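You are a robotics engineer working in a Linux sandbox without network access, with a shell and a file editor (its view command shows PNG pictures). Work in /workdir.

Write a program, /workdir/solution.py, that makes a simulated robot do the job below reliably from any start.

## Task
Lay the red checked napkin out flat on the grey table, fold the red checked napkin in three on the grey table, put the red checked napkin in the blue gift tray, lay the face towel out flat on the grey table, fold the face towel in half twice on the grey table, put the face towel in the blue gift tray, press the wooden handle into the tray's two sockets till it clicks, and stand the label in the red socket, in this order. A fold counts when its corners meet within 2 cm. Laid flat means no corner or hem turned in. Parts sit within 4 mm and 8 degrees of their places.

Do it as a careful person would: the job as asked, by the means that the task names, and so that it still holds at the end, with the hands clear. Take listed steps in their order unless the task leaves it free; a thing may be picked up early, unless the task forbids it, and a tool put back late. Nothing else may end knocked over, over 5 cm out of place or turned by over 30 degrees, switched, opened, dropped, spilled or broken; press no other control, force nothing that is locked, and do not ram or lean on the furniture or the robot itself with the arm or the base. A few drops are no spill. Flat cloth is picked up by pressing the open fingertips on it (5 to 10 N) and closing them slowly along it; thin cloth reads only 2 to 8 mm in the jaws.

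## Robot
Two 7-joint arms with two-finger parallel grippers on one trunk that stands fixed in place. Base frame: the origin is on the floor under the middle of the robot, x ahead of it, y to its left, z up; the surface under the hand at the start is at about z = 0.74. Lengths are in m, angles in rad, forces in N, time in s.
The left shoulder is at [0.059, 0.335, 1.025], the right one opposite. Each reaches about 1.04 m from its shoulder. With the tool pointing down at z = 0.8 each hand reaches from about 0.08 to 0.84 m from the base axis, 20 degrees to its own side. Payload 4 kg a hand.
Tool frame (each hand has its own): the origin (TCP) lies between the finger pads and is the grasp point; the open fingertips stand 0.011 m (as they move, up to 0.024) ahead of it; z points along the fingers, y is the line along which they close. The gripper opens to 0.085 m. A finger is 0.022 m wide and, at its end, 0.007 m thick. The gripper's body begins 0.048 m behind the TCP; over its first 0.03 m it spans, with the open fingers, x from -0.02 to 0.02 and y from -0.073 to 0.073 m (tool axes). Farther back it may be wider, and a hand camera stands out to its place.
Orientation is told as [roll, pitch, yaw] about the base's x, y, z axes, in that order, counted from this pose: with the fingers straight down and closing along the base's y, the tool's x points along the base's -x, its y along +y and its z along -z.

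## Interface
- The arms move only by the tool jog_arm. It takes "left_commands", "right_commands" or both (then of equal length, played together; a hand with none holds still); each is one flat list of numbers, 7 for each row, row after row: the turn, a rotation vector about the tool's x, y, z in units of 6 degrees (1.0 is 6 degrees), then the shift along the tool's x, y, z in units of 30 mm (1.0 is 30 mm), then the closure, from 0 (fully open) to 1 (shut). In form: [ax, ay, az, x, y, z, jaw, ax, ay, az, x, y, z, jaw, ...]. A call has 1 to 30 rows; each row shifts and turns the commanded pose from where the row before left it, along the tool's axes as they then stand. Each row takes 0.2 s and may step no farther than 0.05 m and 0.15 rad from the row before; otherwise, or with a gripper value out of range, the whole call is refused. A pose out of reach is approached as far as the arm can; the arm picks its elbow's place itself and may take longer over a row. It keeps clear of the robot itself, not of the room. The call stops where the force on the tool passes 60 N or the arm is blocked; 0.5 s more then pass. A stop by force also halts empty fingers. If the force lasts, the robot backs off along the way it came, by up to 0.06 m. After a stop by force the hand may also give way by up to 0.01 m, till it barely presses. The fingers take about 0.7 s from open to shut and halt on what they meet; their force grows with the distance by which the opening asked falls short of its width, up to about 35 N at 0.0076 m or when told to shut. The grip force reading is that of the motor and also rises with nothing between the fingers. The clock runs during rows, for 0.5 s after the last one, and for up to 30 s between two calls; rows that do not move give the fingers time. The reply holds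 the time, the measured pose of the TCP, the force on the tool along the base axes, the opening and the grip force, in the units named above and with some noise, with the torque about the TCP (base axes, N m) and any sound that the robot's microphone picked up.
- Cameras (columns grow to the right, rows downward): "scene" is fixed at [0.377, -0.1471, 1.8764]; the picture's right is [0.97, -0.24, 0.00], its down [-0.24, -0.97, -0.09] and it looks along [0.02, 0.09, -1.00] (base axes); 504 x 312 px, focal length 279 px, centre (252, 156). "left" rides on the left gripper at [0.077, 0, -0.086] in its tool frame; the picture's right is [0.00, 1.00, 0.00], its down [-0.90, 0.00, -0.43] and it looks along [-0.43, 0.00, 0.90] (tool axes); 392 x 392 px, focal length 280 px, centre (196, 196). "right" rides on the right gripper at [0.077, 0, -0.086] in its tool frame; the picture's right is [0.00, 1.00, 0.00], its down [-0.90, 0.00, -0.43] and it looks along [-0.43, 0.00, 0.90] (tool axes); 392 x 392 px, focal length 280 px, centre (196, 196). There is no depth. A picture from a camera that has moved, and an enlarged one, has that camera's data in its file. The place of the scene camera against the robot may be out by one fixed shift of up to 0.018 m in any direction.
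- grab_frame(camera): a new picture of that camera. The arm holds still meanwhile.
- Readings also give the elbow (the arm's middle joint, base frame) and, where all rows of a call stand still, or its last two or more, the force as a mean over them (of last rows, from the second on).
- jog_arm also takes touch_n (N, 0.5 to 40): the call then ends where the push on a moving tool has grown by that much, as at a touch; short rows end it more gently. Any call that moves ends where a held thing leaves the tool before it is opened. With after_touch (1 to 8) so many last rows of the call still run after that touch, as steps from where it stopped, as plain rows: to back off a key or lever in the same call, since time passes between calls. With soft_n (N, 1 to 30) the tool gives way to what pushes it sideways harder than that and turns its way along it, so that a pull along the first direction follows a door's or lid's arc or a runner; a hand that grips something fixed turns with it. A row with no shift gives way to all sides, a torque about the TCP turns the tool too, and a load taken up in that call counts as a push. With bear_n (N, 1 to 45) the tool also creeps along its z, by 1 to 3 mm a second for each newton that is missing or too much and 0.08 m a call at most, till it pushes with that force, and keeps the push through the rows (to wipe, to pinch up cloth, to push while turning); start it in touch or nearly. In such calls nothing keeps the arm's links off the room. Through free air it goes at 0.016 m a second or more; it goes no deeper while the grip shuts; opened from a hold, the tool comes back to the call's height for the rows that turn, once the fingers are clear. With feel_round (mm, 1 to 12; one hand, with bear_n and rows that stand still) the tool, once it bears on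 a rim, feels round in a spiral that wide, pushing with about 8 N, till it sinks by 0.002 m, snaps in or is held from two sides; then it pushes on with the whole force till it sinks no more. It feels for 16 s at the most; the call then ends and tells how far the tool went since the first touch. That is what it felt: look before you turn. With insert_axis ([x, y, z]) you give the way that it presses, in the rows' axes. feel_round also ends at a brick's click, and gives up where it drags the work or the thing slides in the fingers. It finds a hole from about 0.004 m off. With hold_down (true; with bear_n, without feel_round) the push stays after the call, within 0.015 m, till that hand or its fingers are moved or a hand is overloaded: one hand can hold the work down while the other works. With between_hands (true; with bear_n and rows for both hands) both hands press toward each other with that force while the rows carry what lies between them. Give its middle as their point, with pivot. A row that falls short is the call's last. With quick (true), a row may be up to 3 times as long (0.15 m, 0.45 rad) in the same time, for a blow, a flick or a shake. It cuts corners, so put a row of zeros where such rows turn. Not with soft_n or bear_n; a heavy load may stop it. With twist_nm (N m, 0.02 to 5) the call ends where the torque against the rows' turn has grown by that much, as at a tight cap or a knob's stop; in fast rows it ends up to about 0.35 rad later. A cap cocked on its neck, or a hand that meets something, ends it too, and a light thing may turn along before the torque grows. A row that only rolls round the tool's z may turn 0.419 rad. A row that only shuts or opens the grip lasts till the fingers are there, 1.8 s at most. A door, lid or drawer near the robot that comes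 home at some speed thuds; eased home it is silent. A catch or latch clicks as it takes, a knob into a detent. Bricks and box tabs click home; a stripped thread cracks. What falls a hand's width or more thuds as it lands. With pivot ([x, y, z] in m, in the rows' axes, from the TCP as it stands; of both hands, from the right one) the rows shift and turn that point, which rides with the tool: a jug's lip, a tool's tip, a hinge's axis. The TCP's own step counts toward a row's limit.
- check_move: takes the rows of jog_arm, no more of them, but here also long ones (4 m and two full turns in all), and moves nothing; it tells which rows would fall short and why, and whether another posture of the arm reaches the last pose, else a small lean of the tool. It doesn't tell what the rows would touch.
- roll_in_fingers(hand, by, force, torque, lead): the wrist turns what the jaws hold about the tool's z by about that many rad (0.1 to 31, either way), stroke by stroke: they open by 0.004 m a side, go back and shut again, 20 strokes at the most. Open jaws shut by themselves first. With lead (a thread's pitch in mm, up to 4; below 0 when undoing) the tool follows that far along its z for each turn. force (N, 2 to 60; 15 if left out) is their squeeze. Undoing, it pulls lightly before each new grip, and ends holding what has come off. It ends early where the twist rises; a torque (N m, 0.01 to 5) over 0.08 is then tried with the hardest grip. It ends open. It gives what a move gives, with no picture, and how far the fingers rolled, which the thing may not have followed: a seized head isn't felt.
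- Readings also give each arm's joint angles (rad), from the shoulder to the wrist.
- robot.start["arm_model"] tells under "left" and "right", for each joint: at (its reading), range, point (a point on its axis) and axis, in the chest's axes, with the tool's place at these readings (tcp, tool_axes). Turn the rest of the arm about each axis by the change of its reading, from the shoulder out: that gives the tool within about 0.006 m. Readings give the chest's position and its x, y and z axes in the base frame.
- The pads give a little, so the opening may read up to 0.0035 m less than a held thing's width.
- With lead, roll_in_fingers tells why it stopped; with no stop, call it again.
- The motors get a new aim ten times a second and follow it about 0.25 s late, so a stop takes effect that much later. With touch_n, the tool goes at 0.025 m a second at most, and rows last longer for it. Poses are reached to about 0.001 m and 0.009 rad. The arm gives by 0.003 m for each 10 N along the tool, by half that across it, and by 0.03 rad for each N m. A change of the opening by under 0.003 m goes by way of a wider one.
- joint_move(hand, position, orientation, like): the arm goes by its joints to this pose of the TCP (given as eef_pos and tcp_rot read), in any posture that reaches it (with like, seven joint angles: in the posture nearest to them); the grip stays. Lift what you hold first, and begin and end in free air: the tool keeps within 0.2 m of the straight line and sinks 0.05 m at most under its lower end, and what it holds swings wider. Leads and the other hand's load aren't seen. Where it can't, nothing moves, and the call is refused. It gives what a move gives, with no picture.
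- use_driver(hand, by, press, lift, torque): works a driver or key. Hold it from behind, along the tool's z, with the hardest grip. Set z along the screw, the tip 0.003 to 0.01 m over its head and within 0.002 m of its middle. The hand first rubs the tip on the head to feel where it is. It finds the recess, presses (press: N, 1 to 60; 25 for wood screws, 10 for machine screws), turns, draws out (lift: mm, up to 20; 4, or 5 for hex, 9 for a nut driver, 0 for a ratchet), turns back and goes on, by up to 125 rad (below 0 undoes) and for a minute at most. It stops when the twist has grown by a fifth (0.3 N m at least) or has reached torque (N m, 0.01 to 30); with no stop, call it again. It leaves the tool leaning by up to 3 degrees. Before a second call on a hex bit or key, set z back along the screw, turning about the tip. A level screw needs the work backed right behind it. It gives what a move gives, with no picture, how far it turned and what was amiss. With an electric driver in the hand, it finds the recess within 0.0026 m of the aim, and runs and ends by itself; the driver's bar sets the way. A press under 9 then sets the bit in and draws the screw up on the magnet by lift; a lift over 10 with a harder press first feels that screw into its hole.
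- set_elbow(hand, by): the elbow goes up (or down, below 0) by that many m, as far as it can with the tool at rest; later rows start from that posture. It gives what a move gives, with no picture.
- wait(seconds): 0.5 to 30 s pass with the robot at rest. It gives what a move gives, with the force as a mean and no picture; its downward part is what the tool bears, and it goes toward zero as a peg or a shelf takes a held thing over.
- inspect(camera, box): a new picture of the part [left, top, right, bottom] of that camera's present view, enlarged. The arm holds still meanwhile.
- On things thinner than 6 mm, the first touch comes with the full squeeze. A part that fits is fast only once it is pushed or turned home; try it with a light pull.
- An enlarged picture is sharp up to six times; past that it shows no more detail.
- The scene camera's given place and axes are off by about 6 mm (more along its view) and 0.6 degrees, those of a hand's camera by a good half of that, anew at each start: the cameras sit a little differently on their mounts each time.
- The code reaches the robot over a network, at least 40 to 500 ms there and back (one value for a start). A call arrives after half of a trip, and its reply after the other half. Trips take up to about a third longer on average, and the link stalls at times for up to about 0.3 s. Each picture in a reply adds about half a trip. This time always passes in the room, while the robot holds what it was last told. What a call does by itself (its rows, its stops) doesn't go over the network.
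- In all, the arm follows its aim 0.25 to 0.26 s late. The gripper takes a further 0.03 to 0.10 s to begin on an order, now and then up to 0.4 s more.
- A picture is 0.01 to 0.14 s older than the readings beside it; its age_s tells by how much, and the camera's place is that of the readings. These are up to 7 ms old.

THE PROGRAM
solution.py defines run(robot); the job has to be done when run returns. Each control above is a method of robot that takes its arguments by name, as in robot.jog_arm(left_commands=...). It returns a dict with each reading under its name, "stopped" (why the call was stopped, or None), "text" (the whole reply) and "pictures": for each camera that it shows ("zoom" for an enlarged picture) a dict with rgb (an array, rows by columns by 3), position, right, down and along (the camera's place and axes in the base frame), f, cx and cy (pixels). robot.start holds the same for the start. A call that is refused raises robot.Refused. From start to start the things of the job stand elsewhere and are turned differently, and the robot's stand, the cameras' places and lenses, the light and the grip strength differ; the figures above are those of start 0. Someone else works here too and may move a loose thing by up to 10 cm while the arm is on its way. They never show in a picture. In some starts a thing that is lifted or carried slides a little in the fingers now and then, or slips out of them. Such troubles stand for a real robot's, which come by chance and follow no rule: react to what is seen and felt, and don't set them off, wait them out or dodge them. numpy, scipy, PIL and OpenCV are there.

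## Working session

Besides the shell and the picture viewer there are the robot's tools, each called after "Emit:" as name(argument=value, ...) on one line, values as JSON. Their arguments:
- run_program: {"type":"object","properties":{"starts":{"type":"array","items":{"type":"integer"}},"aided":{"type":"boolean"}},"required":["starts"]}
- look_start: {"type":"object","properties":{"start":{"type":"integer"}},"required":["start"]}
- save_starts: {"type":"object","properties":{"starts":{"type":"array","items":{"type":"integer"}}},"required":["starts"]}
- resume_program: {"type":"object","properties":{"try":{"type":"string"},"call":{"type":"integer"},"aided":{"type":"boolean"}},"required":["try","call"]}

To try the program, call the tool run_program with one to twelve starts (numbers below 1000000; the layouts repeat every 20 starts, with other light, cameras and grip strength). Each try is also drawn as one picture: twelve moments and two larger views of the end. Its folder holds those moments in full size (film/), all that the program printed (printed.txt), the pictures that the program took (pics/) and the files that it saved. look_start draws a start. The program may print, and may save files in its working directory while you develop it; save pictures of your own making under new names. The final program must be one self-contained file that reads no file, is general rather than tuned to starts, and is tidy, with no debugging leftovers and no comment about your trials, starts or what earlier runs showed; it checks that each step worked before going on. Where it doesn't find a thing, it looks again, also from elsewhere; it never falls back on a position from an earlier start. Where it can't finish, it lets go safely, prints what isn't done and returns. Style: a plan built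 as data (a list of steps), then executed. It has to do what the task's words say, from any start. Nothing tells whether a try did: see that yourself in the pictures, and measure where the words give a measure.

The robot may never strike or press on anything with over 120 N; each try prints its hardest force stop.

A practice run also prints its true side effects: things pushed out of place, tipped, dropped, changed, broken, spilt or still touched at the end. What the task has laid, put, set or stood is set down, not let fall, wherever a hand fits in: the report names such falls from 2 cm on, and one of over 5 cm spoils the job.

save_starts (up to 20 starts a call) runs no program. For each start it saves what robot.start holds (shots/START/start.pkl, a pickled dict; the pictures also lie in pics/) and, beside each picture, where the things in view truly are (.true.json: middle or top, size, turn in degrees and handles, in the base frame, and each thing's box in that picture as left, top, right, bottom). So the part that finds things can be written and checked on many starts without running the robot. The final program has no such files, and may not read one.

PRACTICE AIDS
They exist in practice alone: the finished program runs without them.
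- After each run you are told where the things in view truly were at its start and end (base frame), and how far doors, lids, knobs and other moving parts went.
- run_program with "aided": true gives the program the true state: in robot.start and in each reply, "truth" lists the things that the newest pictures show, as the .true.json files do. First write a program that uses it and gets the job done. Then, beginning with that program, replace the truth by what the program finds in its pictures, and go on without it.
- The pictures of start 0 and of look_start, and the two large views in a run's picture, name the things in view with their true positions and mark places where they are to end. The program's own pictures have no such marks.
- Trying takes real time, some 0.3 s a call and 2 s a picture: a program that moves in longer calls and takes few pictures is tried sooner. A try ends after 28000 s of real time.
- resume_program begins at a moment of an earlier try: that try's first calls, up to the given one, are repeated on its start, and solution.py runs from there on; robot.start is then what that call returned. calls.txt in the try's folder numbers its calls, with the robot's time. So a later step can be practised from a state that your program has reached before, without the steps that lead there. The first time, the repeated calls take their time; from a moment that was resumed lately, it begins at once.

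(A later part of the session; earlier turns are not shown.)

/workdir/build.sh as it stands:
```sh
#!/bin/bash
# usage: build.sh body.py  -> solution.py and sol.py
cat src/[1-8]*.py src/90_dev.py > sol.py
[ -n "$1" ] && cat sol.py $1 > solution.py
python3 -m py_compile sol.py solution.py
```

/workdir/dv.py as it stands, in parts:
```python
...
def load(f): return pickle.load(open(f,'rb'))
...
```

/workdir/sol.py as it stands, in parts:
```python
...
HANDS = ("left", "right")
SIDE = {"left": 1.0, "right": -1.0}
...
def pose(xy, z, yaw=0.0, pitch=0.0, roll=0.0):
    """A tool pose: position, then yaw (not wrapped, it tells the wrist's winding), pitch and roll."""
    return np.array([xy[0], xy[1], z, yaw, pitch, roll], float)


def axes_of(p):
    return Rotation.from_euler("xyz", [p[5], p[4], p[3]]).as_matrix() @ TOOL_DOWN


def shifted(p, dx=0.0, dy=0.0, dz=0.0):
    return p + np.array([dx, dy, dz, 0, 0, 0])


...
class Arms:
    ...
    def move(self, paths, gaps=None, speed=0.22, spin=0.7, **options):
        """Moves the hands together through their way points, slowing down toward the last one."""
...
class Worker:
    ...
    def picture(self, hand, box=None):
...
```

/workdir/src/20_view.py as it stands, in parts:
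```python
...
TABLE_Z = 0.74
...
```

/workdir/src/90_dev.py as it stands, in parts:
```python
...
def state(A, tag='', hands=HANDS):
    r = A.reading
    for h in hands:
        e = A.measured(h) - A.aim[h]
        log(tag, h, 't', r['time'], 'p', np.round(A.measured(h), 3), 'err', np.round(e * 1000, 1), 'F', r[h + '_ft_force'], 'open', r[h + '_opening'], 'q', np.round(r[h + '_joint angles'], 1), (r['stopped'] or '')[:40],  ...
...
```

```bash
cd /workdir && cat src/30_outline.py src/50_cloth.py src/90_dev.py body.py dv.py
```

```text
# ------------------------------------------------------------ cloth outlines

def disc(radius):
    cells = int(round(radius / CELL))
    return cv2.getStructuringElement(cv2.MORPH_ELLIPSE, (2 * cells + 1, 2 * cells + 1))


def grown(mask, radius):
    return cv2.distanceTransform((~mask).astype(np.uint8), cv2.DIST_L2, 5) * CELL <= radius


def closed(mask, radius):
    return ~grown(~grown(mask, radius), radius)


def opened(mask, radius):
    return grown(~grown(~mask, radius), radius)


def largest(mask, weight=None):
    """The connected patch that holds the most of `weight`."""
    count, labels = cv2.connectedComponents(mask.astype(np.uint8))
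    sums = np.bincount(labels[mask if weight is None else mask & weight], minlength=max(count, 2))
    return labels == 1 + np.argmax(sums[1:])


def mat_colours(m):
    green = (m.red < -0.07) & (m.yellow > 0.04)
    blue = (m.red < -0.12) & (m.yellow < -0.15)
    return opened(green & m.seen, 0.002), opened(blue & m.seen, 0.002)


def napkin_mask(m):
    red = opened(m.seen & (m.red > 0.2) & (m.yellow < 0.24) & (m.yellow > -0.1) & (m.light > -1.6), 0.0015)
    body = largest(closed(red, 0.009))
    green, blue = mat_colours(m)
    cream = (m.yellow > 0.03) & (m.yellow < 0.24) & (m.red + m.yellow > 0.075) & (m.red > 0.02)
    cream &= grown(body, 0.016) & ~grown(green | blue, 0.012) & m.seen
    return ndimage.binary_fill_holes(largest(opened(closed(body | cream, 0.002), 0.0015), body))


def towel_mask(m):
    core = m.seen & (m.yellow > 0.72) & (m.red > 0.05) & (m.light > -1.6)
    body = largest(opened(core, 0.009))
    rim = grown(body, 0.012) & (m.yellow > 0.42) & (m.red > 0.05) & m.seen
    return ndimage.binary_fill_holes(largest(opened(body | rim, 0.0015), body))


class Corner:
    """A point of an outline, with the straight stretches that leave it."""

    def __init__(self, ring, index):
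        self.ways, self.runs = [], []
        middles = []
        for step in (1, -1):
            side = np.roll(ring, -index, axis=0)[::step] if step > 0 else np.roll(ring[::-1], index + 1, axis=0)
            run = straight_run(side[:len(ring) // 2])
            near = side[4:max(min(run, 40), 14)]
            way = np.linalg.svd(near - near.mean(0))[2][0]
            self.ways.append(way * np.sign(way @ (near[-1] - side[0])))
            self.runs.append(side[:run + 1].copy())
            middles.append(near.mean(0))
        self.angle = float(np.arccos(np.clip(self.ways[0] @ self.ways[1], -1, 1)))
        self.inward = unit(left_of(self.ways[0]) - left_of(self.ways[1]) + self.ways[0] + self.ways[1])
        self.at = ring[index]
        along = np.linalg.lstsq(np.column_stack([self.ways[0], -self.ways[1]]), middles[1] - middles[0], rcond=None)[0]
        crossing = middles[0] + along[0] * self.ways[0]
        self.blunt = float(np.linalg.norm(crossing - self.at))
        if self.blunt < 0.006:
            self.at = crossing
        self.lengths = [float(np.linalg.norm(run[-1] - self.at)) for run in self.runs]
        self.squareness = float(np.exp(-((self.angle - QUARTER) / 0.33) ** 2 - (self.blunt / 0.009) ** 2)
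                                * min(1.0, min(self.lengths) / 0.04))


def straight_run(points):
    """How many of these points follow the first one in a nearly straight line."""
    best = 10
    for end in range(12, len(points), 2):
        chord = points[end] - points[0]
        off = np.abs((points[:end] - points[0]) @ left_of(unit(chord))).max()
        if off < 0.003 + 0.028 * np.linalg.norm(chord):
            best = end
        elif off > 0.016:
            break
    reach = (points[:best + 1] - points[0]) @ unit(points[max(best - 12, 6)] - points[0])
    bends = np.diff(reach[::3]) < 0.0018
    late = np.flatnonzero(bends[-5:])
    return best if not len(late) or best < 20 else 3 * (len(bends) - 5 + late[0])


class Outline:
    """The rim of a cloth seen from above: a ring of points one millimetre apart, running anticlockwise."""

    def __init__(self, m, mask):
        self.map, self.mask = m, mask
        self.area = mask.sum() * CELL ** 2
        contour = max(cv2.findContours(mask.astype(np.uint8), cv2.RETR_EXTERNAL, cv2.CHAIN_APPROX_NONE)[0], key=len)
        ring = ndimage.gaussian_filter1d(m.place(contour[:, 0, ::-1]), 1.2, axis=0, mode="wrap")
        if np.sum(ring[:, 0] * np.roll(ring[:, 1], -1) - ring[:, 1] * np.roll(ring[:, 0], -1)) < 0:
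            ring = ring[::-1]
        loop = np.vstack([ring, ring[:1]])
        arc = np.r_[0, np.cumsum(np.linalg.norm(np.diff(loop, axis=0), axis=1))]
        self.ring = np.column_stack([np.interp(np.arange(0, arc[-1], 0.001), arc, c) for c in loop.T])
        self.middle = m.place(np.argwhere(mask).mean(0))
        self.whole = not (grown(mask, 0.004) & ~m.seen).any() and not (mask[[0, -1]].any() or mask[:, [0, -1]].any())
        turn = (self.turning(9) + self.turning(20)) / 2
        peaks = np.flatnonzero((turn == ndimage.maximum_filter1d(turn, 31, mode="wrap")) & (turn > 0.6))
        self.corners = [Corner(self.ring, i) for i in peaks]

    def turning(self, span):
        back, on = self.ring - np.roll(self.ring, span, axis=0), np.roll(self.ring, -span, axis=0) - self.ring
        return np.arctan2(back[:, 0] * on[:, 1] - back[:, 1] * on[:, 0], (back * on).sum(1))

    def rectangle(self):
        """The smallest rectangle round the outline: its corners, anticlockwise."""
        box = cv2.boxPoints(cv2.minAreaRect((self.ring * 1000).astype(np.float32))).astype(float) / 1000
        return box if left_of(box[1] - box[0]) @ (box[2] - box[1]) > 0 else box[::-1]


# ------------------------------------------------------------ cloth handling

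class Cloth:
    def __init__(self, name, side, thickness, mask):
        self.name, self.side, self.thickness, self.mask = name, side, thickness, mask


NAPKIN = Cloth("red checked napkin", 0.25, 0.002, napkin_mask)
TOWEL = Cloth("face towel", 0.29, 0.004, towel_mask)
PINCH_GAP = 0.034
CARRY_Z = 0.96


def fingertips_at(xy, z, yaw, pitch=0.0, roll=0.0, opening=0.0):
    """The tool pose that puts the middle between the fingertips' lowest edges on this point."""
    p = pose(xy, z, yaw, pitch, roll)
    axes = axes_of(p)
    p[:3] -= axes[:, 2] * tip_reach(opening)
    p[2] += 0.006 * abs(axes[2, 0])
    return p


def lean_for(spacing):
    """How far two hands that stand this far apart lean outward, so that their cameras clear each other."""
    return float(np.clip(np.arccos(np.clip((spacing / 2 - 0.01) / 0.13, -1, 1)) - 0.725, 0.0, 0.62))


class Worker:
    def __init__(self, robot):
        self.arms = Arms(robot)
        self.robot = robot
        self.things = {}

    def picture(self, hand, box=None):
        arms = self.arms
        if box is None:
            picture = arms.note(self.robot.grab_frame(camera=hand))["pictures"][hand]
        else:
            picture = arms.note(self.robot.inspect(camera=hand, box=[int(v) for v in box]))["pictures"]["zoom"]
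        view = View(picture)
        view.blank_fingers(arms.measured(hand), arms.opening(hand))
        keep_view(view, arms.reading)
        return view

    def parked(self, hand):
        return pose((0.45, 0.28), 1.08, 0.8, 0.1) if hand == "left" else pose((0.45, -0.42), 1.08, -0.8, 0.1)

    def look_at_cloth(self, cloth, hand, xy, z=1.15):
        other = HANDS[1 - HANDS.index(hand)]
        self.arms.move({hand: pose((xy[0] - 0.02, xy[1]), z), other: self.parked(other)}, {h: FULL_OPENING for h in HANDS})
        view = self.picture(hand)
        m = Map(view, TABLE_Z + cloth.thickness, (0.25, 0.85), (xy[1] - 0.32, xy[1] + 0.32))
        outline = Outline(m, cloth.mask(m))
        pixels = view.project(np.c_[outline.ring, np.full(len(outline.ring), m.z)])
        low, high = pixels.min(0) - 22, pixels.max(0) + 22
        half = min((high - low).max() / 2, 196)
        middle = np.clip((low + high) / 2, half, 392 - half)
        view = self.picture(hand, [*(middle - half), *(middle + half)])
        low, high = outline.ring.min(0) - 0.045, outline.ring.max(0) + 0.045
        m = Map(view, m.z, (low[0], high[0]), (low[1], high[1]))
        return Outline(m, cloth.mask(m))

    def pinch(self, spots, gap=PINCH_GAP, force=7.0):
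        """Presses the open fingertips on the cloth at these poses and closes them along it."""
        arms = self.arms
        gaps = {h: gap for h in spots}
        paths = {h: [shifted(p, dz=max(CARRY_Z - p[2], 0.1)), shifted(p, dz=0.012)] for h, p in spots.items()}
        for hand in HANDS:
            paths.setdefault(hand, [self.parked(hand)] * 2)
        arms.move(paths, gaps)
        state(arms, 'above', list(spots))
        arms.move({h: shifted(p, dz=-0.002) for h, p in spots.items()}, speed=0.02, touch_n=4)
        arms.hold(gaps, 3, bear_n=force)
        state(arms, 'touch', list(spots))
        arms.hold({h: np.linspace(gap, 0, 5)[1:] for h in spots}, 4, bear_n=force)
        state(arms, 'shut', list(spots))

    def pair(self, left, right, z, opening=0.0, roll=0.0):
        """Poses for two hands whose fingers close across the line between these points."""
        turn = bearing(left - right) - QUARTER
        lean = lean_for(np.linalg.norm(left - right))
        return {"left": fingertips_at(left, z, turn + QUARTER, lean, roll, opening),
                "right": fingertips_at(right, z, turn - QUARTER, lean, -roll, opening)}

    def hang_and_lay(self, cloth, point, inward, shake=False):
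        """Lifts the cloth by one point of its rim and draws it out along the table."""
        arms = self.arms
        yaw = nearest_turn(bearing(inward) + QUARTER, QUARTER, np.pi)
        self.pinch({"left": fingertips_at(point + inward * 0.02, TABLE_Z + cloth.thickness, yaw, opening=PINCH_GAP)})
        length = cloth.side * 1.41 - 0.03
        top = TABLE_Z + length + 0.02
        start = fingertips_at((0.46, -0.24), top, QUARTER, 0.5)
        here = arms.aim["left"]
        arms.move({"left": [shifted(here, dz=0.15), np.r_[here[:2] * 0.7 + start[:2] * 0.3, top, yaw, 0.1, 0], start]}, speed=0.18)
        state(arms, 'hang', ['left'])
        if shake:
            arms.play({"left": [shifted(start, dz=d) for d in (0.06, -0.02, 0.06, -0.02, 0.06, 0, 0)]}, quick=True)
        snap(arms, 'scene')
        end = fingertips_at((0.46, -0.20 + length), TABLE_Z + 0.012, QUARTER, 0.3)
        arms.move({"left": end}, speed=0.14)
        arms.hold({"left": 0.05})
        arms.move({"left": shifted(end, dy=0.02, dz=0.12)})
        return np.array([0.0, -1.0])

    def spread_and_lay(self, cloth, points, inward, way):
        """Lifts the cloth by two points of one edge and draws it out along the table."""
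        arms = self.arms
        left, right = sorted((p + n * 0.02 for p, n in zip(points, inward)), key=lambda p: -p[1])
        self.pinch(self.pair(left, right, TABLE_Z + cloth.thickness, PINCH_GAP))
        half = np.linalg.norm(left - right) / 2
        turn, middle = bearing(left - right) - QUARTER, (left + right) / 2
        length = cloth.side - 0.03
        top = TABLE_Z + (np.hypot(length, cloth.side - 2 * half) + 0.03)

        def station(xy, z, turn=0.0):
            across = half * heading(turn + QUARTER)
            return self.pair(xy + across, xy - across, z)

        centre = np.array([0.475, -0.115])
        start = centre - [way * (cloth.side / 2 + 0.02), 0]
        end = centre + [way * (cloth.side / 2 - 0.02), 0]
        lift = [station(middle, TABLE_Z + 0.08, turn)]
        lift += [station(middle + (start - middle) * t * t, TABLE_Z + 0.08 + (top - TABLE_Z - 0.08) * min(1, 1.5 * t), turn * (1 - t))
                 for t in np.linspace(0, 1, 7)[1:]]
        arms.move({h: [s[h] for s in lift] for h in HANDS}, speed=0.18)
        state(arms, 'hang')
        snap(arms, 'scene')
        down = station(end, TABLE_Z + 0.008)
        arms.move(down, speed=0.12)
        state(arms, 'down')
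        arms.hold({h: 0.045 for h in HANDS})
        arms.move({h: shifted(down[h], dz=0.12) for h in HANDS})
        return np.array([-way, 0.0])

# ---- development helpers
import pickle, time
_T0 = time.time()
def log(*a):
    with open('log.txt', 'a') as f:
        print('%5.0f' % (time.time() - _T0), *[np.round(x, 4).tolist() if isinstance(x, (np.ndarray, float)) else x for x in a], file=f)
def state(A, tag='', hands=HANDS):
    r = A.reading
    for h in hands:
        e = A.measured(h) - A.aim[h]
        log(tag, h, 't', r['time'], 'p', np.round(A.measured(h), 3), 'err', np.round(e * 1000, 1), 'F', r[h + '_ft_force'], 'open', r[h + '_opening'], 'q', np.round(r[h + '_joint angles'], 1), (r['stopped'] or '')[:40], ' '.join(l[:200] for l in r['text'].split('\n') if 'out of reach' in l and l.startswith(h)))
def truth(r, name):
    t = r.get('truth') or []
    if isinstance(t, dict): t = t['things']
    return [x for x in t if x['name'] == name]
def snap(A, cam, name=None, box=None):
    r = A.note(A.robot.grab_frame(camera=cam) if box is None else A.robot.inspect(camera=cam, box=box))
    p = r['pictures'][cam if box is None else 'zoom']
    if name: pickle.dump((p, {k: v for k, v in r.items() if k != 'pictures'}), open(name + '.pkl', 'wb'))
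    return p
LAYOUTS={0: [0.485, 0.245, 1.071, 0.433, -0.154, 1.101], 1: [0.44, 0.134, 1.06, 0.422, -0.183, 1.065], 2: [0.439, 0.138, 1.091, 0.48, -0.256, 1.003], 3: [0.517, 0.169, 1.043, 0.438, -0.141, 1.051], 4: [0.485, 0.246, 1.078, 0.5, -0.212, 1.016], 5: [0.437, 0.143, 1.089, 0.508, -0.193, 1.023], 6: [0.439, 0.137, 1.061, 0.417, -0.194, 1.072], 7: [0.407, 0.213, 1.084, 0.509, -0.19, 1.044], 8: [0.486, 0.243, 1.037, 0.498, -0.218, 1.026], 9: [0.51, 0.185, 1.012, 0.409, -0.21, 1.083], 10: [0.43, 0.163, 1.068, 0.429, -0.166, 1.098], 11: [0.498, 0.218, 1.06, 0.481, -0.253, 1.054], 12: [0.499, 0.214, 0.995, 0.478, -0.259, 1.062], 13: [0.411, 0.207, 1.095, 0.478, -0.259, 1.012], 14: [0.482, 0.252, 0.995, 0.49, -0.236, 1.042], 15: [0.509, 0.19, 1.032, 0.477, -0.261, 1.008], 16: [0.483, 0.25, 1.05, 0.416, -0.195, 1.099], 17: [0.518, 0.164, 1.019, 0.42, -0.187, 1.096], 18: [0.505, 0.201, 1.028, 0.506, -0.198, 1.006], 19: [0.419, 0.189, 1.071, 0.429, -0.167, 1.071]}
def which(robot):
    v=np.array(robot.start['left_eef_pos']+robot.start['right_eef_pos'])
    return min(LAYOUTS,key=lambda i:np.linalg.norm(v-LAYOUTS[i]))
_N = [0]
def keep_view(view, reading):
    _N[0] += 1
    import copy
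    v = dict(view.__dict__); v['rgb'] = v['rgb'].astype(np.uint8)
    pickle.dump((v, {k: x for k, x in reading.items() if k != 'pictures'}), open('v%03d.pkl' % _N[0], 'wb'))
def load_view(f):
    v, r = pickle.load(open(f, 'rb')); o = View.__new__(View); o.__dict__.update(v); o.rgb = o.rgb.astype(np.float32); return o, r
def draw(o, extra=(), name=None):
    m = o.map; im = np.clip(m.rgb, 0, 255).astype(np.uint8).copy()
    c = lambda p: tuple(int(round(v)) for v in m.cell(p)[::-1])
    for p in o.ring[::4]: cv2.circle(im, c(p), 0, (0, 0, 0))
    for k in o.corners:
        col = (0, 160, 0) if k.squareness > 0.5 else (255, 0, 255)
        if k.squareness > 0.3:
            for r in k.runs: cv2.line(im, c(k.at), c(r[-1]), (0, 0, 255), 1)
        cv2.circle(im, c(k.at), 4, col, 1); cv2.putText(im, '%d' % (k.squareness * 100), c(k.at - k.inward * 0.014 + [0.004, -0.008]), 0, 0.4, col, 1)
    for p in extra: cv2.drawMarker(im, c(p), (0, 255, 255), cv2.MARKER_CROSS, 12, 2)
    if name: cv2.imwrite('%s_%03d.png' % (name, _N[0]), im[..., ::-1])
    return im
def push_holder(W):
    A=W.arms
    H=truth(W.robot.start,'trimmings holder')[0]; c=np.array(H['centre'][:2]); a=np.radians(H['yaw'])+QUARTER
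    goal=np.array([0.725,-0.11])
    if c[0]-0.16*abs(np.sin(a))>0.69: return
    at=lambda c,a,back,z=0.747: fingertips_at(c-heading(a)*(0.031+back),z,a,-0.5,0,FULL_OPENING)
    A.move({'right':[at(c,a,0.02,0.95),at(c,a,0.02)],'left':[W.parked('left')]*2})
    goal[0]=max(goal[0],c[0]+0.01); goal[1]=c[1]+np.clip(goal[1]-c[1],-0.3*(goal[0]-c[0]),0.3*(goal[0]-c[0]))
    A.move({'right':[at(c,a,0),at(goal,0,0)]},speed=0.06,spin=0.2); state(A,'pushed',['right'])
    A.move({'right':[at(goal,0,0.03),at(goal,0,0.08,0.95)]})
def run(robot):
    W=Worker(robot); A=W.arms; k=which(robot)
    push_holder(W)
    cloth=TOWEL if k in (0,1,2,4,5) else NAPKIN
    o=W.look_at_cloth(cloth,'left',(0.62,0.22) if cloth is TOWEL else (0.42,0.22),1.05)
    log(truth(A.reading,'trimmings holder'))
    cs=[c for c in o.corners if cloth is NAPKIN or c.at[1]<0.28]
    c=max(cs,key=lambda c:c.squareness+(c.at-o.middle)@-c.inward*5)
    draw(o,[c.at],'o')
    trail=W.hang_and_lay(cloth,c.at,c.inward,k%2)
    for it in range(4):
        o=W.look_at_cloth(cloth,'right',(0.47,-0.1))
        box=o.rectangle(); log('area',o.area,'box',np.linalg.norm(box-np.roll(box,1,0),axis=1)[:2],o.whole,truth(A.reading,cloth.name))
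        far=(o.ring@trail).max()
        c=max(o.corners,key=lambda c:c.squareness+4*max(c.lengths)*min(1,2*c.squareness)-12*max(0,far-c.at@trail-0.02))
        i=int(np.argmax([l*(1 if abs(w[1])>0.35 else 0.5) for l,w in zip(c.lengths,c.ways)]))
        if it==3:
            draw(o,[],'o'); break
        if c.lengths[i]>0.115 and c.squareness>0.2:
            run_=c.runs[i]; d=unit(run_[-1]-c.at); n=left_of(d)*(1 if i==0 else -1)
            pts=[run_[17],run_[-18]]
            draw(o,pts,'o'); log('pair',pts[0],pts[1])
            trail=W.spread_and_lay(cloth,pts,[n,n],1 if k%2 else -1)
        else:
            draw(o,[c.at],'o')
            trail=W.hang_and_lay(cloth,c.at,c.inward,k%2)
import sys,glob,pickle,numpy as np,cv2
from PIL import Image, ImageDraw
def load(f): return pickle.load(open(f,'rb'))
def sheet(ims,out='tmp/m.png',cols=6,size=None,labels=None):
    ims=[Image.fromarray(np.asarray(i).astype(np.uint8)).convert('RGB') for i in ims]
    if size: ims=[im.resize((size,int(im.height*size/im.width)),Image.LANCZOS) for im in ims]
    w=max(i.width for i in ims);h=max(i.height for i in ims); cols=min(cols,len(ims))
    W=Image.new('RGB',(w*cols,h*((len(ims)+cols-1)//cols)))
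    for k,im in enumerate(ims):
        W.paste(im,((k%cols)*w,(k//cols)*h))
        if labels:
            d=ImageDraw.Draw(W); d.rectangle([(k%cols)*w,(k//cols)*h,(k%cols)*w+6*len(labels[k])+4,(k//cols)*h+12],fill=(0,0,0)); d.text(((k%cols)*w+2,(k//cols)*h),labels[k],fill=(255,255,255))
    W.save(out)
def lab(f): return f.split('/')[-2].split('start')[-1]+'/'+f.split('/')[-1][:-4]
if __name__=='__main__':
    fs=sys.argv[3:]
    sheet([load(f)[0]['rgb'] if f.endswith('pkl') else np.array(Image.open(f).convert('RGB')) for f in fs],cols=int(sys.argv[1]),size=int(sys.argv[2]),labels=[lab(f.replace('/pics','')) for f in fs])
```

```bash
cd /workdir && python3 dv.py 10 190 runs/009_start{0,1,2,5,3,6,7,9,12,18}/o_*.png; for s in 1 5 7; do tail -n 4 runs/009_start$s/log.txt | cut -c1-400; tail -n 3 runs/009_start$s/calls.txt | cut -c1-300; done; ls runs/009_start0
```

```text
   21 above left t 13.6 p [0.713, 0.121, 0.777, 0.412, 0.002, 0.002] err [-0.7, 0.7, -1.4, -1.4, 2.0, 2.0] F [-0.2, 0.0, 0.0] open 0.0341 q [0.2, 1.2, -0.4, 0.7, 0.4, 1.3, 2.3]  
   31 touch left t 16.3 p [0.714, 0.12, 0.769, 0.41, 0.0, 0.002] err [0.0, 0.0, 1.8, 0.0, 0.0, 0.0] F [0.0, 0.2, 5.9] open 0.0344 q [0.2, 1.2, -0.4, 0.7, 0.4, 1.3, 2.3]  
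   55 shut left t 21.3 p [0.714, 0.12, 0.77, 0.417, -0.005, -0.002] err [-0.0, 0.0, 2.3, 0.0, 0.0, 0.0] F [-0.1, 0.2, 7.6] open 0.0027 q [0.2, 1.2, -0.4, 0.7, 0.4, 1.3, 2.3]  
   66 hang left t 23.5 p [0.688, 0.085, 0.99, 0.408, 0.033, -0.002] err [0.0, -0.0, 0.2, 0.0, 0.0, 0.0] F [0.2, -0.1, 0.6] open 0.0027 q [0.3, 1.2, -0.4, 0.1, 0.4, 1.9, 2.3]  left hand out of reach, approached as far as the arm can: row 7 (row 7: joint 4 at its end (1 is at the shoulder); short by 0.005 m and 0.0 rad)
9 16.3 s jog_arm
10 21.3 s jog_arm
11 23.5 s jog_arm
   20 above left t 15.5 p [0.72, 0.121, 0.777, 0.438, 0.002, 0.002] err [-1.8, -2.3, -1.1, -0.4, 2.0, 2.0] F [-0.6, -1.0, 0.8] open 0.0337 q [0.2, 1.2, -0.3, 0.7, 0.3, 1.3, 2.3]  
   30 touch left t 18.6 p [0.721, 0.122, 0.766, 0.438, 0.0, 0.002] err [-0.2, 0.0, 2.1, 0.0, 0.0, 0.0] F [-1.5, 0.3, 6.9] open 0.0337 q [0.2, 1.2, -0.3, 0.7, 0.3, 1.3, 2.3]  
   41 shut left t 20.9 p [0.723, 0.124, 0.767, 0.44, -0.003, 0.0] err [0.1, 0.1, 1.8, 0.0, 0.0, 0.0] F [0.4, 0.7, 6.0] open 0.002 q [0.2, 1.2, -0.3, 0.7, 0.3, 1.3, 2.3]  
   55 hang left t 23.2 p [0.697, 0.093, 0.98, 0.44, 0.031, -0.003] err [-0.1, 0.0, -0.1, 0.0, 0.0, 0.0] F [-0.8, 0.0, -0.4] open 0.002 q [0.3, 1.2, -0.3, 0.1, 0.3, 1.9, 2.3]  left hand out of reach, approached as far as the arm can: row 7 (row 7: joint 4 at its end (1 is at the shoulder); short by 0.012 m and 0.0 rad)
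9 18.6 s jog_arm
10 20.9 s jog_arm
11 23.2 s jog_arm
   26 above left t 18.3 p [0.436, 0.311, 0.775, 2.833, -0.004, -0.001] err [0.4, 0.0, -1.2, 2.6, -4.0, -1.0] F [0.7, 0.1, -0.6] open 0.0341 q [-0.2, 0.6, -0.3, 2.1, 0.4, 0.5, -0.1]  
   37 touch left t 21.6 p [0.437, 0.311, 0.764, 2.829, 0.0, 0.002] err [-0.2, 0.1, 2.1, 0.0, 0.0, 0.0] F [-1.2, 0.4, 7.0] open 0.0345 q [-0.1, 0.7, -0.3, 2.1, 0.4, 0.4, -0.1]  
   65 shut left t 28.6 p [0.438, 0.312, 0.766, 2.827, 0.007, -0.002] err [0.1, -0.0, 1.9, 0.0, 0.0, 0.0] F [0.8, -0.1, 6.4] open 0.0087 q [-0.1, 0.7, -0.3, 2.1, 0.4, 0.4, -0.1]  
   71 hang left t 29.9 p [0.437, 0.311, 0.818, 2.827, 0.012, -0.005] err [0.1, -0.1, 0.4, 0.0, 0.0, 0.0] F [0.4, -0.9, 1.3] open 0.0 q [-0.2, 0.5, -0.3, 2.1, 0.3, 0.6, -0.0] stopped in row 3 (left hand): the held t 
9 21.6 s jog_arm
10 28.6 s jog_arm
11 29.9 s jog_arm
calls.txt
film
film.png
log.txt
o_002.png
o_004.png
o_006.png
o_008.png
o_010.png
pics
printed.txt
solution.py
v001.pkl
v002.pkl
v003.pkl
v004.pkl
v005.pkl
v006.pkl
v007.pkl
v008.pkl
v009.pkl
v010.pkl
```

View /workdir/tmp/m.png

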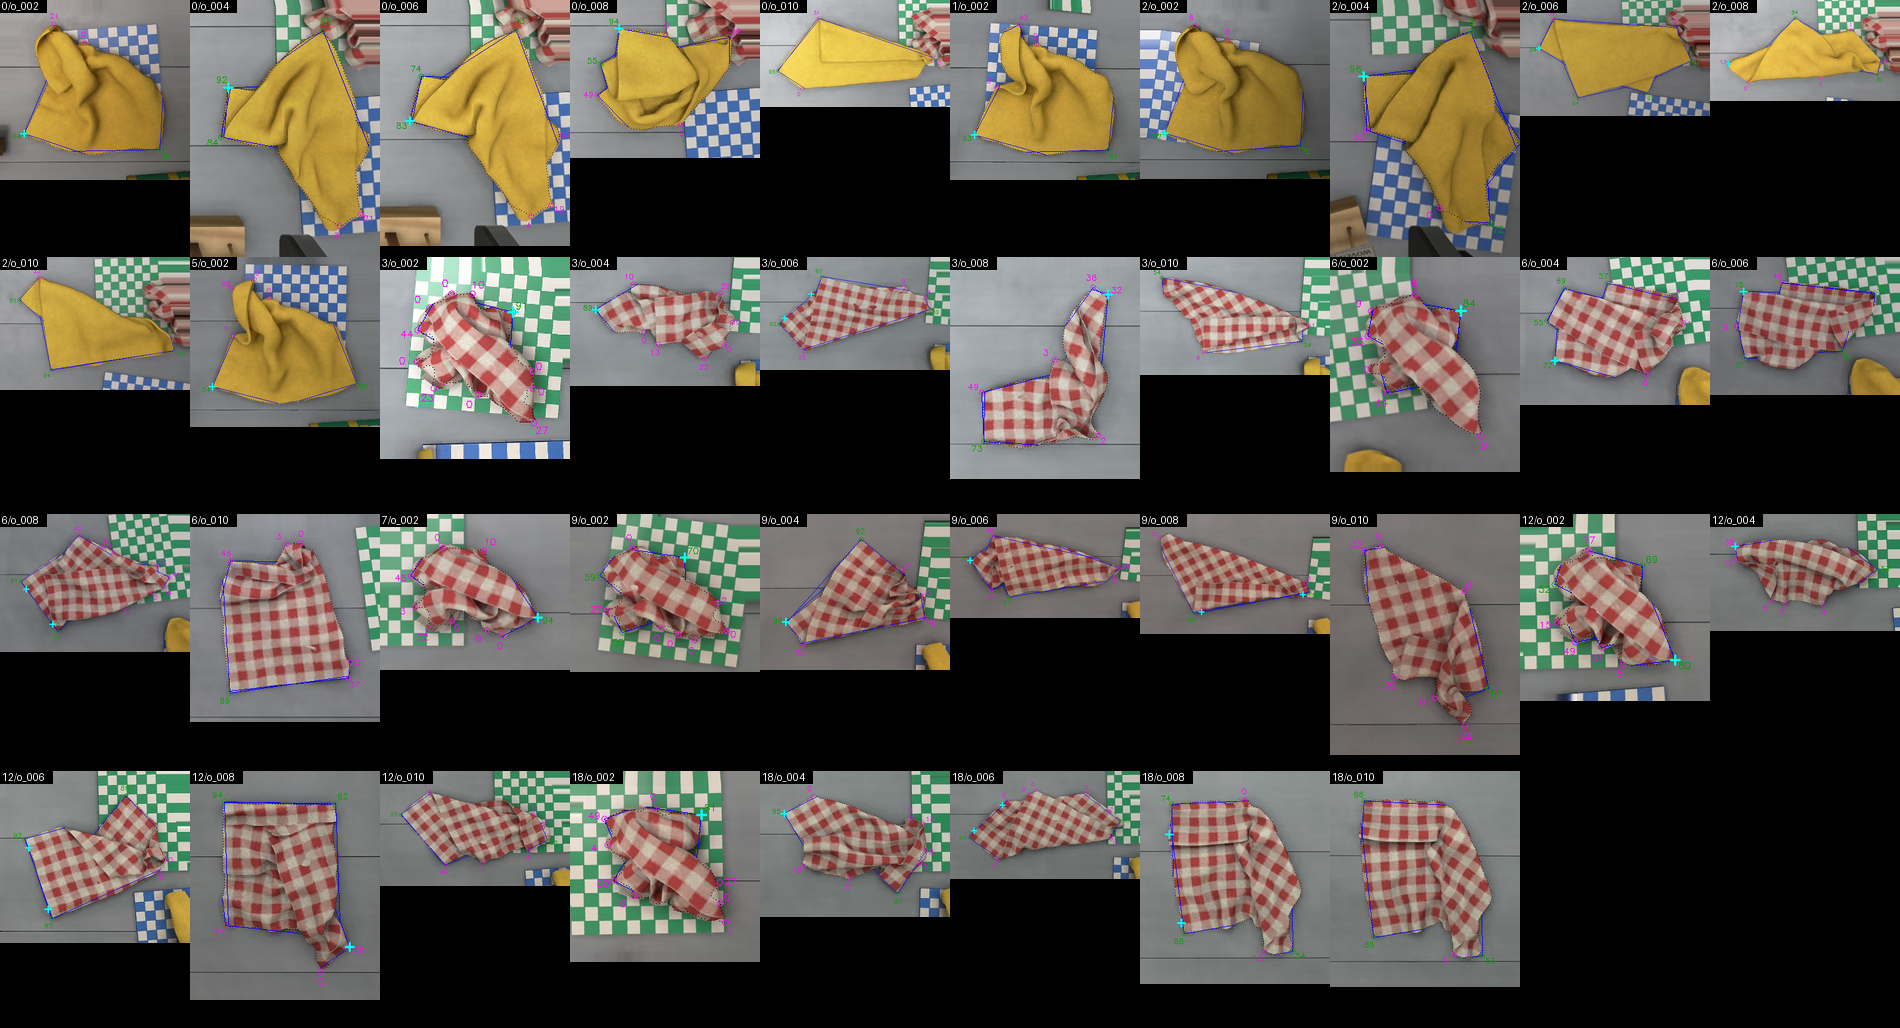

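```bash
cd /workdir && for s in 0 2 6 12 18; do echo == $s; grep -E "shut|hang|down|area|pair" runs/009_start$s/log.txt | sed -E "s/err \[[^]]*\]//; s/q \[[^]]*\]//; s/\[\{'name.*//" | cut -c1-210; done
```

```text
== 0
   45 shut left t 19.6 p [0.719, 0.122, 0.767, 0.363, -0.004, 0.003]  F [-0.5, 1.5, 5.9] open 0.0027   
   56 hang left t 21.7 p [0.691, 0.089, 0.986, 0.365, 0.037, -0.002]  F [-0.1, -0.2, -0.6] open 0.0027   left hand out of reach, approached as far as the arm can: row 7 (row 7: joint 4 at its end (1 is at the s
   97 area 0.0301 box [0.2475, 0.1983] False 
  149 shut left t 45.1 p [0.538, 0.063, 0.77, 2.232, 0.002, -0.005]  F [1.3, 0.5, 6.9] open 0.0001   
  159 hang left t 49.5 p [0.46, -0.23, 1.162, 1.576, 0.497, 0.002]  F [-0.9, 0.5, -0.2] open 0.0001   
  190 area 0.031 box [0.2552, 0.197] False 
  252 shut left t 73.5 p [0.564, 0.047, 0.77, 0.516, -0.004, 0.004]  F [0.0, 1.9, 7.3] open 0.0085   
  278 hang left t 77.5 p [0.534, -0.028, 1.127, 0.515, 0.096, -0.009]  F [-0.7, 0.1, -0.5] open 0.0046   left hand out of reach, approached as far as the arm can: row 12 (row 12: joint 6 at its end (1 is at the
  326 area 0.0229 box [0.2009, 0.1545] True 
  348 shut left t 97.7 p [0.456, 0.057, 0.768, 2.246, 0.0, -0.003]  F [-0.4, 2.1, 7.0] open 0.0032   
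  365 hang left t 101.9 p [0.457, -0.228, 1.163, 1.573, 0.506, 0.005]  F [1.2, -0.1, -0.6] open 0.0031   
  402 area 0.0412 box [0.3553, 0.1794] True 
== 2
   45 shut left t 20.1 p [0.719, 0.122, 0.77, 0.403, 0.0, 0.004]  F [-0.9, 0.9, 6.6] open 0.0036   
   57 hang left t 22.3 p [0.69, 0.086, 0.988, 0.405, 0.03, 0.0]  F [0.3, 0.5, -0.7] open 0.0033   left hand out of reach, approached as far as the arm can: row 7 (row 7: joint 4 at its end (1 is at the shoulder
  102 area 0.0298 box [0.249, 0.1807] False 
  136 shut left t 42.3 p [0.53, 0.067, 0.767, 2.403, 0.007, 0.0]  F [0.9, 1.6, 6.2] open 0.0024   
  157 hang left t 46.8 p [0.459, -0.229, 1.16, 1.567, 0.501, 0.007]  F [0.1, -0.6, -0.5] open 0.0024   
  206 area 0.0428 box [0.3549, 0.179] True 
  239 shut left t 67.0 p [0.429, -0.114, 0.767, 0.319, 0.003, 0.0]  F [-0.2, 0.7, 6.1] open 0.0054   
  262 hang left t 71.2 p [0.438, -0.144, 1.112, 0.323, 0.091, -0.004]  F [0.0, -0.6, -0.9] open 0.0047   left hand out of reach, approached as far as the arm can: row 11 (row 11: joint 6 at its end (1 is at the
  305 area 0.032 box [0.1461, 0.3642] True 
  334 shut left t 92.2 p [0.467, -0.137, 0.768, 2.873, 0.003, 0.002]  F [0.9, 1.7, 7.0] open 0.0059   
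  346 hang left t 95.6 p [0.464, -0.164, 1.122, 2.87, 0.1, 0.004]  F [0.4, -0.6, -0.7] open 0.0048   left hand out of reach, approached as far as the arm can: row 11 (row 11: joint 4, 6 at its end (1 is at the 
  385 area 0.0363 box [0.3484, 0.1807] True 
== 6
   79 shut left t 24.9 p [0.373, 0.25, 0.768, 0.691, 0.0, -0.006]  F [-0.4, -1.1, 7.0] open 0.0032   
  112 hang left t 30.0 p [0.463, -0.23, 1.104, 1.576, 0.496, 0.007]  F [0.3, 0.1, -0.5] open 0.0021   
  152 area 0.026 box [0.1541, 0.2228] True 
  211 shut left t 53.8 p [0.505, -0.054, 0.766, 0.566, 0.0, 0.007]  F [-1.2, 1.1, 8.6] open 0.0083   
  219 hang left t 55.1 p [0.506, -0.054, 0.835, 0.564, -0.003, -0.009]  F [0.2, -0.5, 2.6] open 0.0001  stopped in row 4 (left hand): the held t 
  249 area 0.0269 box [0.2408, 0.1538] True 
  280 shut left t 72.9 p [0.422, -0.042, 0.766, 2.203, 0.004, -0.002]  F [0.1, 2.3, 6.6] open 0.0016   
  297 hang left t 76.7 p [0.461, -0.229, 1.103, 1.571, 0.497, 0.009]  F [-0.5, -0.3, -1.3] open 0.0016   
  329 area 0.0323 box [0.1899, 0.2547] True 
  329 pair [0.4657, -0.1548] [0.5393, -0.1003]
  373 shut left t 102.3 p [0.534, -0.08, 0.767, 0.635, 0.567, 0.0]  F [0.3, -1.7, 7.6] open 0.0073   
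  373 shut right t 102.3 p [0.444, -0.144, 0.767, -2.506, 0.569, -0.005]  F [-0.9, 1.2, 9.5] open 0.0018   
  395 hang left t 105.7 p [0.621, -0.056, 1.059, 1.576, 0.56, 0.012]  F [0.3, 0.2, -1.1] open 0.0029   
  395 hang right t 105.7 p [0.62, -0.173, 1.063, -1.574, 0.56, -0.002]  F [0.3, -0.4, -0.5] open 0.0018   
  429 down left t 110.1 p [0.369, -0.054, 0.77, 1.576, 0.564, 0.009]  F [0.7, -0.2, 3.3] open 0.0029   
  429 down right t 110.1 p [0.369, -0.174, 0.772, -1.574, 0.56, -0.002]  F [-0.3, -0.8, -0.5] open 0.0018   
  449 area 0.0344 box [0.2158, 0.1908] True 
== 12
   34 shut left t 13.8 p [0.478, 0.287, 0.766, 2.621, 0.004, 0.0]  F [1.1, 0.2, 8.5] open 0.0007   
   54 hang left t 17.9 p [0.463, -0.048, 1.094, 2.089, 0.294, 0.002]  F [-1.5, -1.6, -0.7] open 0.0001  stopped in row 18 (left hand): the held  
   72 area 0.0203 box [0.118, 0.2499] True 
  104 shut left t 37.7 p [0.434, -0.157, 0.766, 2.522, 0.007, 0.0]  F [1.7, -0.3, 7.7] open 0.0027   
  131 hang left t 42.0 p [0.46, -0.228, 1.102, 1.574, 0.497, 0.0]  F [0.4, -0.1, 0.3] open 0.0027   
  179 area 0.0307 box [0.1554, 0.2367] True 
  179 pair [0.4506, -0.0819] [0.5606, -0.0468]
  216 shut left t 64.7 p [0.561, -0.024, 0.767, 0.314, 0.468, -0.002]  F [-0.9, 0.5, 8.5] open 0.003   
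  216 shut right t 64.7 p [0.439, -0.066, 0.767, -2.829, 0.478, 0.0]  F [-0.6, -0.7, 8.9] open 0.0017   
  239 hang left t 68.8 p [0.62, -0.048, 1.049, 1.571, 0.46, 0.001]  F [-0.2, 0.5, 0.1] open 0.003   
  239 hang right t 68.8 p [0.62, -0.184, 1.05, -1.576, 0.471, -0.007]  F [-0.4, 0.3, 0.9] open 0.0017   
  262 down left t 73.0 p [0.37, -0.045, 0.771, 1.569, 0.463, 0.002]  F [-0.3, 0.3, 2.8] open 0.003   
  262 down right t 73.0 p [0.369, -0.184, 0.772, -1.576, 0.471, -0.007]  F [0.8, 1.0, 0.1] open 0.0017   
  276 area 0.0319 box [0.1832, 0.2384] True 
  333 shut left t 94.7 p [0.558, -0.028, 0.766, 2.873, 0.002, -0.005]  F [-0.8, -1.1, 7.4] open 0.009   
  358 hang left t 99.5 p [0.464, -0.228, 1.105, 1.581, 0.498, 0.01]  F [0.4, -0.2, -0.6] open 0.002   
  402 area 0.0296 box [0.3114, 0.1463] True 
== 18
   54 shut left t 19.7 p [0.374, 0.251, 0.771, 0.672, -0.005, -0.002]  F [-0.4, -1.1, 5.1] open 0.0056   
   84 hang left t 24.9 p [0.464, -0.226, 1.106, 1.576, 0.504, 0.005]  F [0.4, 1.0, -0.3] open 0.0017   
  122 area 0.0265 box [0.2607, 0.1336] True 
  146 shut left t 44.9 p [0.4, -0.106, 0.765, 2.885, -0.001, -0.002]  F [0.6, 0.8, 6.3] open 0.0017   
  167 hang left t 49.7 p [0.462, -0.227, 1.105, 1.574, 0.506, 0.006]  F [0.8, -0.4, -1.1] open 0.0017   
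  205 area 0.0334 box [0.138, 0.3398] True 
  205 pair [0.47, -0.1988] [0.412, -0.1349]
  233 shut left t 68.6 p [0.422, -0.114, 0.766, 2.314, 0.59, 0.005]  F [0.0, 0.9, 7.1] open 0.0025   
  233 shut right t 68.6 p [0.491, -0.187, 0.767, -0.824, 0.59, 0.012]  F [-0.2, -0.2, 8.0] open 0.0018   
  251 hang left t 72.0 p [0.619, -0.058, 1.061, 1.574, 0.585, 0.0]  F [0.2, -0.3, -0.8] open 0.0019   
  251 hang right t 72.0 p [0.622, -0.172, 1.064, -1.566, 0.585, 0.0]  F [-0.1, 0.2, -1.2] open 0.0018   
  273 down left t 76.2 p [0.368, -0.059, 0.768, 1.567, 0.585, 0.0]  F [0.8, 0.3, -0.1] open 0.0019   
  273 down right t 76.2 p [0.367, -0.174, 0.769, -1.564, 0.586, 0.0]  F [-0.2, -0.5, 0.1] open 0.0018   
  285 area 0.0373 box [0.248, 0.2069] True 
  285 pair [0.546, -0.1667] [0.4055, -0.1861]
  301 shut left t 99.1 p [0.539, -0.121, 0.835, 0.178, 0.337, -0.007]  F [0.0, 0.1, -0.4] open 0.0   
  301 shut right t 99.1 p [0.401, -0.164, 0.835, -2.875, 0.342, 0.0]  F [-0.3, 0.7, -0.8] open 0.0001   
  302 hang left t 100.2 p [0.541, -0.126, 0.836, 0.167, 0.339, -0.007]  F [0.7, 0.0, 0.1] open 0.0   left hand out of reach, approached as far as the arm can: row 1 (row 1: joint 4 at its end (1 is at the shoul
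  302 hang right t 100.2 p [0.394, -0.166, 0.845, -2.997, 0.358, 0.0]  F [-0.5, 0.3, 0.2] open 0.0001   
  309 down left t 103.8 p [0.371, -0.035, 0.773, 1.578, 0.359, 0.005]  F [-1.3, -0.3, -0.5] open 0.0   
  309 down right t 103.8 p [0.37, -0.195, 0.772, -1.571, 0.361, 0.004]  F [-0.4, 0.5, -0.5] open 0.0001   
  320 area 0.0392 box [0.2541, 0.2119] True 
```

```bash
cd /workdir && ls runs/009_start12/pics runs/009_start12/film | head -60; cat runs/009_start12/printed.txt | tail -5
```

```text
runs/009_start12/film:
00_0s.png
01_14s.png
02_18s.png
03_32s.png
04_42s.png
05_48s.png
06_65s.png
07_69s.png
08_79s.png
09_95s.png
10_100s.png
11_111s.png

runs/009_start12/pics:
000_left.json
000_left.png
000_right.json
000_right.png
000_scene.json
000_scene.png
002_left.json
002_left.png
003_zoom.json
003_zoom.png
011_scene.json
011_scene.png
017_right.json
017_right.png
018_zoom.json
018_zoom.png
026_scene.json
026_scene.png
032_right.json
032_right.png
033_zoom.json
033_zoom.png
041_scene.json
041_scene.png
048_right.json
048_right.png
049_zoom.json
049_zoom.png
057_scene.json
057_scene.png
063_right.json
063_right.png
064_zoom.json
064_zoom.png
```

```bash
cd /workdir && grep -n "class Kin" -A48 lib0.py; python3 -c "
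import pickle,numpy as np
s=pickle.load(open('shots/0/start.pkl','rb'))
for h in ('left','right'):
    m=s['arm_model'][h]
    print({k:v for k,v in m.items() if k!='joints'})
    for j in m['joints']: print(j)
"; grep -rl check_move runs/*/solution.py | head
```

```text
69:class Kin:
70-    def __init__(s,start,h):
71-        m=start['arm_model'][h]; s.h=h
72-        s.at=np.array(m['at']); s.rng=np.array(m['range'])
73-        C=np.array(start['chest axes']).T; c=np.array(start['chest position'])
74-        s.pt=np.array(m['point'])@C.T+c; s.ax=np.array(m['axis'])@C.T
75-        s.ax/=np.linalg.norm(s.ax,axis=1)[:,None]
76-        s.tcp=C@np.array(m['tcp'])+c; s.Rt=C@np.array(m['tool_axes']).T
77-    def fk(s,q):
78-        R=np.eye(3); t=np.zeros(3); P=[];A=[]
79-        Rs=Rot.from_rotvec(s.ax*(np.asarray(q)-s.at)[:,None]).as_matrix()
80-        for i in range(7):
81-            P.append(R@s.pt[i]+t); A.append(R@s.ax[i])
82-            t=t+R@(s.pt[i]-Rs[i]@s.pt[i]); R=R@Rs[i]
83-        return R@s.tcp+t,R@s.Rt,np.array(P),np.array(A)
84-    def ik(s,p,R,q0,it=60):
85-        q=np.array(q0,float)
86-        for _ in range(it):
87-            pp,RR,P,A=s.fk(q)
88-            e=np.r_[p-pp,0.3*Rot.from_matrix(R@RR.T).as_rotvec()]
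89-            if np.linalg.norm(e)<2e-4: return q
90-            J=np.vstack([np.cross(A,pp-P).T,0.3*A.T])
91-            dq=J.T@np.linalg.solve(J@J.T+1e-4*np.eye(6),e)
92-            q=np.clip(q+dq*min(1,0.4/np.abs(dq).max()),s.rng[:,0],s.rng[:,1])
93-        return None
94-    def family(s,p,R,n=60,seed=0):
95-        rs=np.random.RandomState(seed); out=[]
96-        for _ in range(n):
97-            q0=s.at+rs.uniform(-1,1,7)*[1.5,.5,1.5,.5,1.5,.5,0]; q0[6]=rs.uniform(-3,3); q0[1]=abs(q0[1])
98-            q=s.ik(np.array(p),R,q0)
99-            if q is not None and q[1]>0 and q[5]>-0.5: out.append(q)
100-        return out
101-    def margin(s,q): return np.minimum(q-s.rng[:,0],s.rng[:,1]-q).min()
102-
103-LAYOUTS={0: [0.485, 0.245, 1.071, 0.433, -0.154, 1.101], 1: [0.44, 0.134, 1.06, 0.422, -0.183, 1.065], 2: [0.439, 0.138, 1.091, 0.48, -0.256, 1.003], 3: [0.517, 0.169, 1.043, 0.438, -0.141, 1.051], 4: [0.485, 0.246, 1.078, 0.5, -0.212, 1.016], 5: [0.437, 0.143, 1.089, 0.508, -0.193, 1.023], 6: [0.439, 0.137, 1.061, 0.417, -0.194, 1.072], 7: [0.407, 0.213, 1.084, 0.509, -0.19, 1.044], 8: [0.486, 0.243, 1.037, 0.498, -0.218, 1.026], 9: [0.51, 0.185, 1.012, 0.409, -0.21, 1.083], 10: [0.43, 0.163, 1.068, 0.429, -0.166, 1.098], 11: [0.498, 0.218, 1.06, 0.481, -0.253, 1.054], 12: [0.499, 0.214, 0.995, 0.478, -0.259, 1.062], 13: [0.411, 0.207, 1.095, 0.478, -0.259, 1.012], 14: [0.482, 0.252, 0.995, 0.49, -0.236, 1.042], 15: [0.509, 0.19, 1.032, 0.477, -0.261, 1.008], 16: [0.483, 0.25, 1.05, 0.416, -0.195, 1.099], 17: [0.518, 0.164, 1.019, 0.42, -0.187, 1.096], 18: [0.505, 0.201, 1.028, 0.506, -0.198, 1.006], 19: [0.419, 0.189, 1.071, 0.429, -0.167, 1.071]}
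104-def which(robot):
105-    v=np.array(robot.start['left_eef_pos']+robot.start['right_eef_pos'])
106-    return min(LAYOUTS,key=lambda i:np.linalg.norm(v-LAYOUTS[i]))
107-def jawfor(w): return float(np.clip(1-w/0.0853,0,1))
{'at': [-0.12165, 0.33214, -0.45413, 1.41354, 0.14521, 1.4289, 2.8105], 'range': [[-3.05433, 3.05433], [-2.19911, 2.19911], [-3.05433, 3.05433], [0.03491, 2.53073], [-3.05433, 3.05433], [-2.04204, 2.04204], [-3.05433, 3.05433]], 'point': [[0.06, 0.33, -0.1284], [0.0593, 0.3353, 0.0], [0.1267, 0.35, 0.1989], [0.1928, 0.3523, 0.3987], [0.386, 0.2792, 0.3701], [0.4851, 0.2449, 0.3551], [0.4851, 0.2448, 0.1877]], 'axis': [[0.0, 0.0, -1.0], [-0.1214, 0.9926, 0.0], [0.3237, 0.0396, 0.9453], [0.3026, 0.9423, -0.1431], [0.9361, -0.322, -0.1414], [0.3253, 0.9456, 0.0002], [0.0001, 0.0002, -1.0]], 'slides': [False, False, False, False, False, False, False], 'tcp': [0.4851, 0.2448, 0.0456], 'tool_axes': [[-1.0, 0.0003, -0.0001], [0.0003, 1.0, 0.0002], [0.0001, 0.0002, -1.0]]}Traceback (most recent call last):
  File "<string>", line 7, in <module>
    for j in m['joints']: print(j)
             ~^^^^^^^^^^
KeyError: 'joints'
```

```bash
cd /workdir && cat > body.py <<'EOF'
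def over(xy, z, yaw, pitch=0.0):
    p = pose(xy, z, yaw, pitch)
    a = axes_of(p)
    eye, ray = a @ np.array([0.077, 0, -0.086]), a @ np.array([-0.24, 0, 0.97])
    hit = eye + ray * (TABLE_Z - z - eye[2]) / ray[2]
    return shifted(p, -hit[0], -hit[1])
def run(robot):
    W=Worker(robot); A=W.arms
    for hand,T in (('left',(0.5,0.2)),('right',(0.48,0.12))):
        other=HANDS[1-HANDS.index(hand)]
        park=pose((0.40,0.5*SIDE[other]),1.08,0.8*SIDE[other],0.1)
        for z,yaw,pitch in ((1.05,0,0),(0.97,0,-0.25),(0.97,1.0,0.3),(1.0,2.0,0.0),(1.05,3.14,0.3),(0.95,3.14,0.0)):
            A.move({hand:over(T,z,yaw*SIDE[hand],pitch),other:park},speed=0.25,spin=0.72); state(A,'v',[hand])
            W.picture(hand)
        A.move({hand:over(T,1.05,0.8*SIDE[hand],0)},speed=0.25,spin=0.72)
    r=robot.check_move(left_commands=[0,0,0,-20,0,0,0, 0,0,0,20,0,0,0]); print({k:v for k,v in r.items()})
    r=robot.check_move(left_commands=[0,0,0,-2,0,0,0],right_commands=[0,0,0,0,2,0,0]); print({k:v for k,v in r.items()})
    r=robot.check_move(left_commands=[0,0,0,0,-12,0,0],right_commands=[0,0,0,0,2,0,0]); print({k:v for k,v in r.items()})
EOF
./build.sh body.py
```

```text
(no output)
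```

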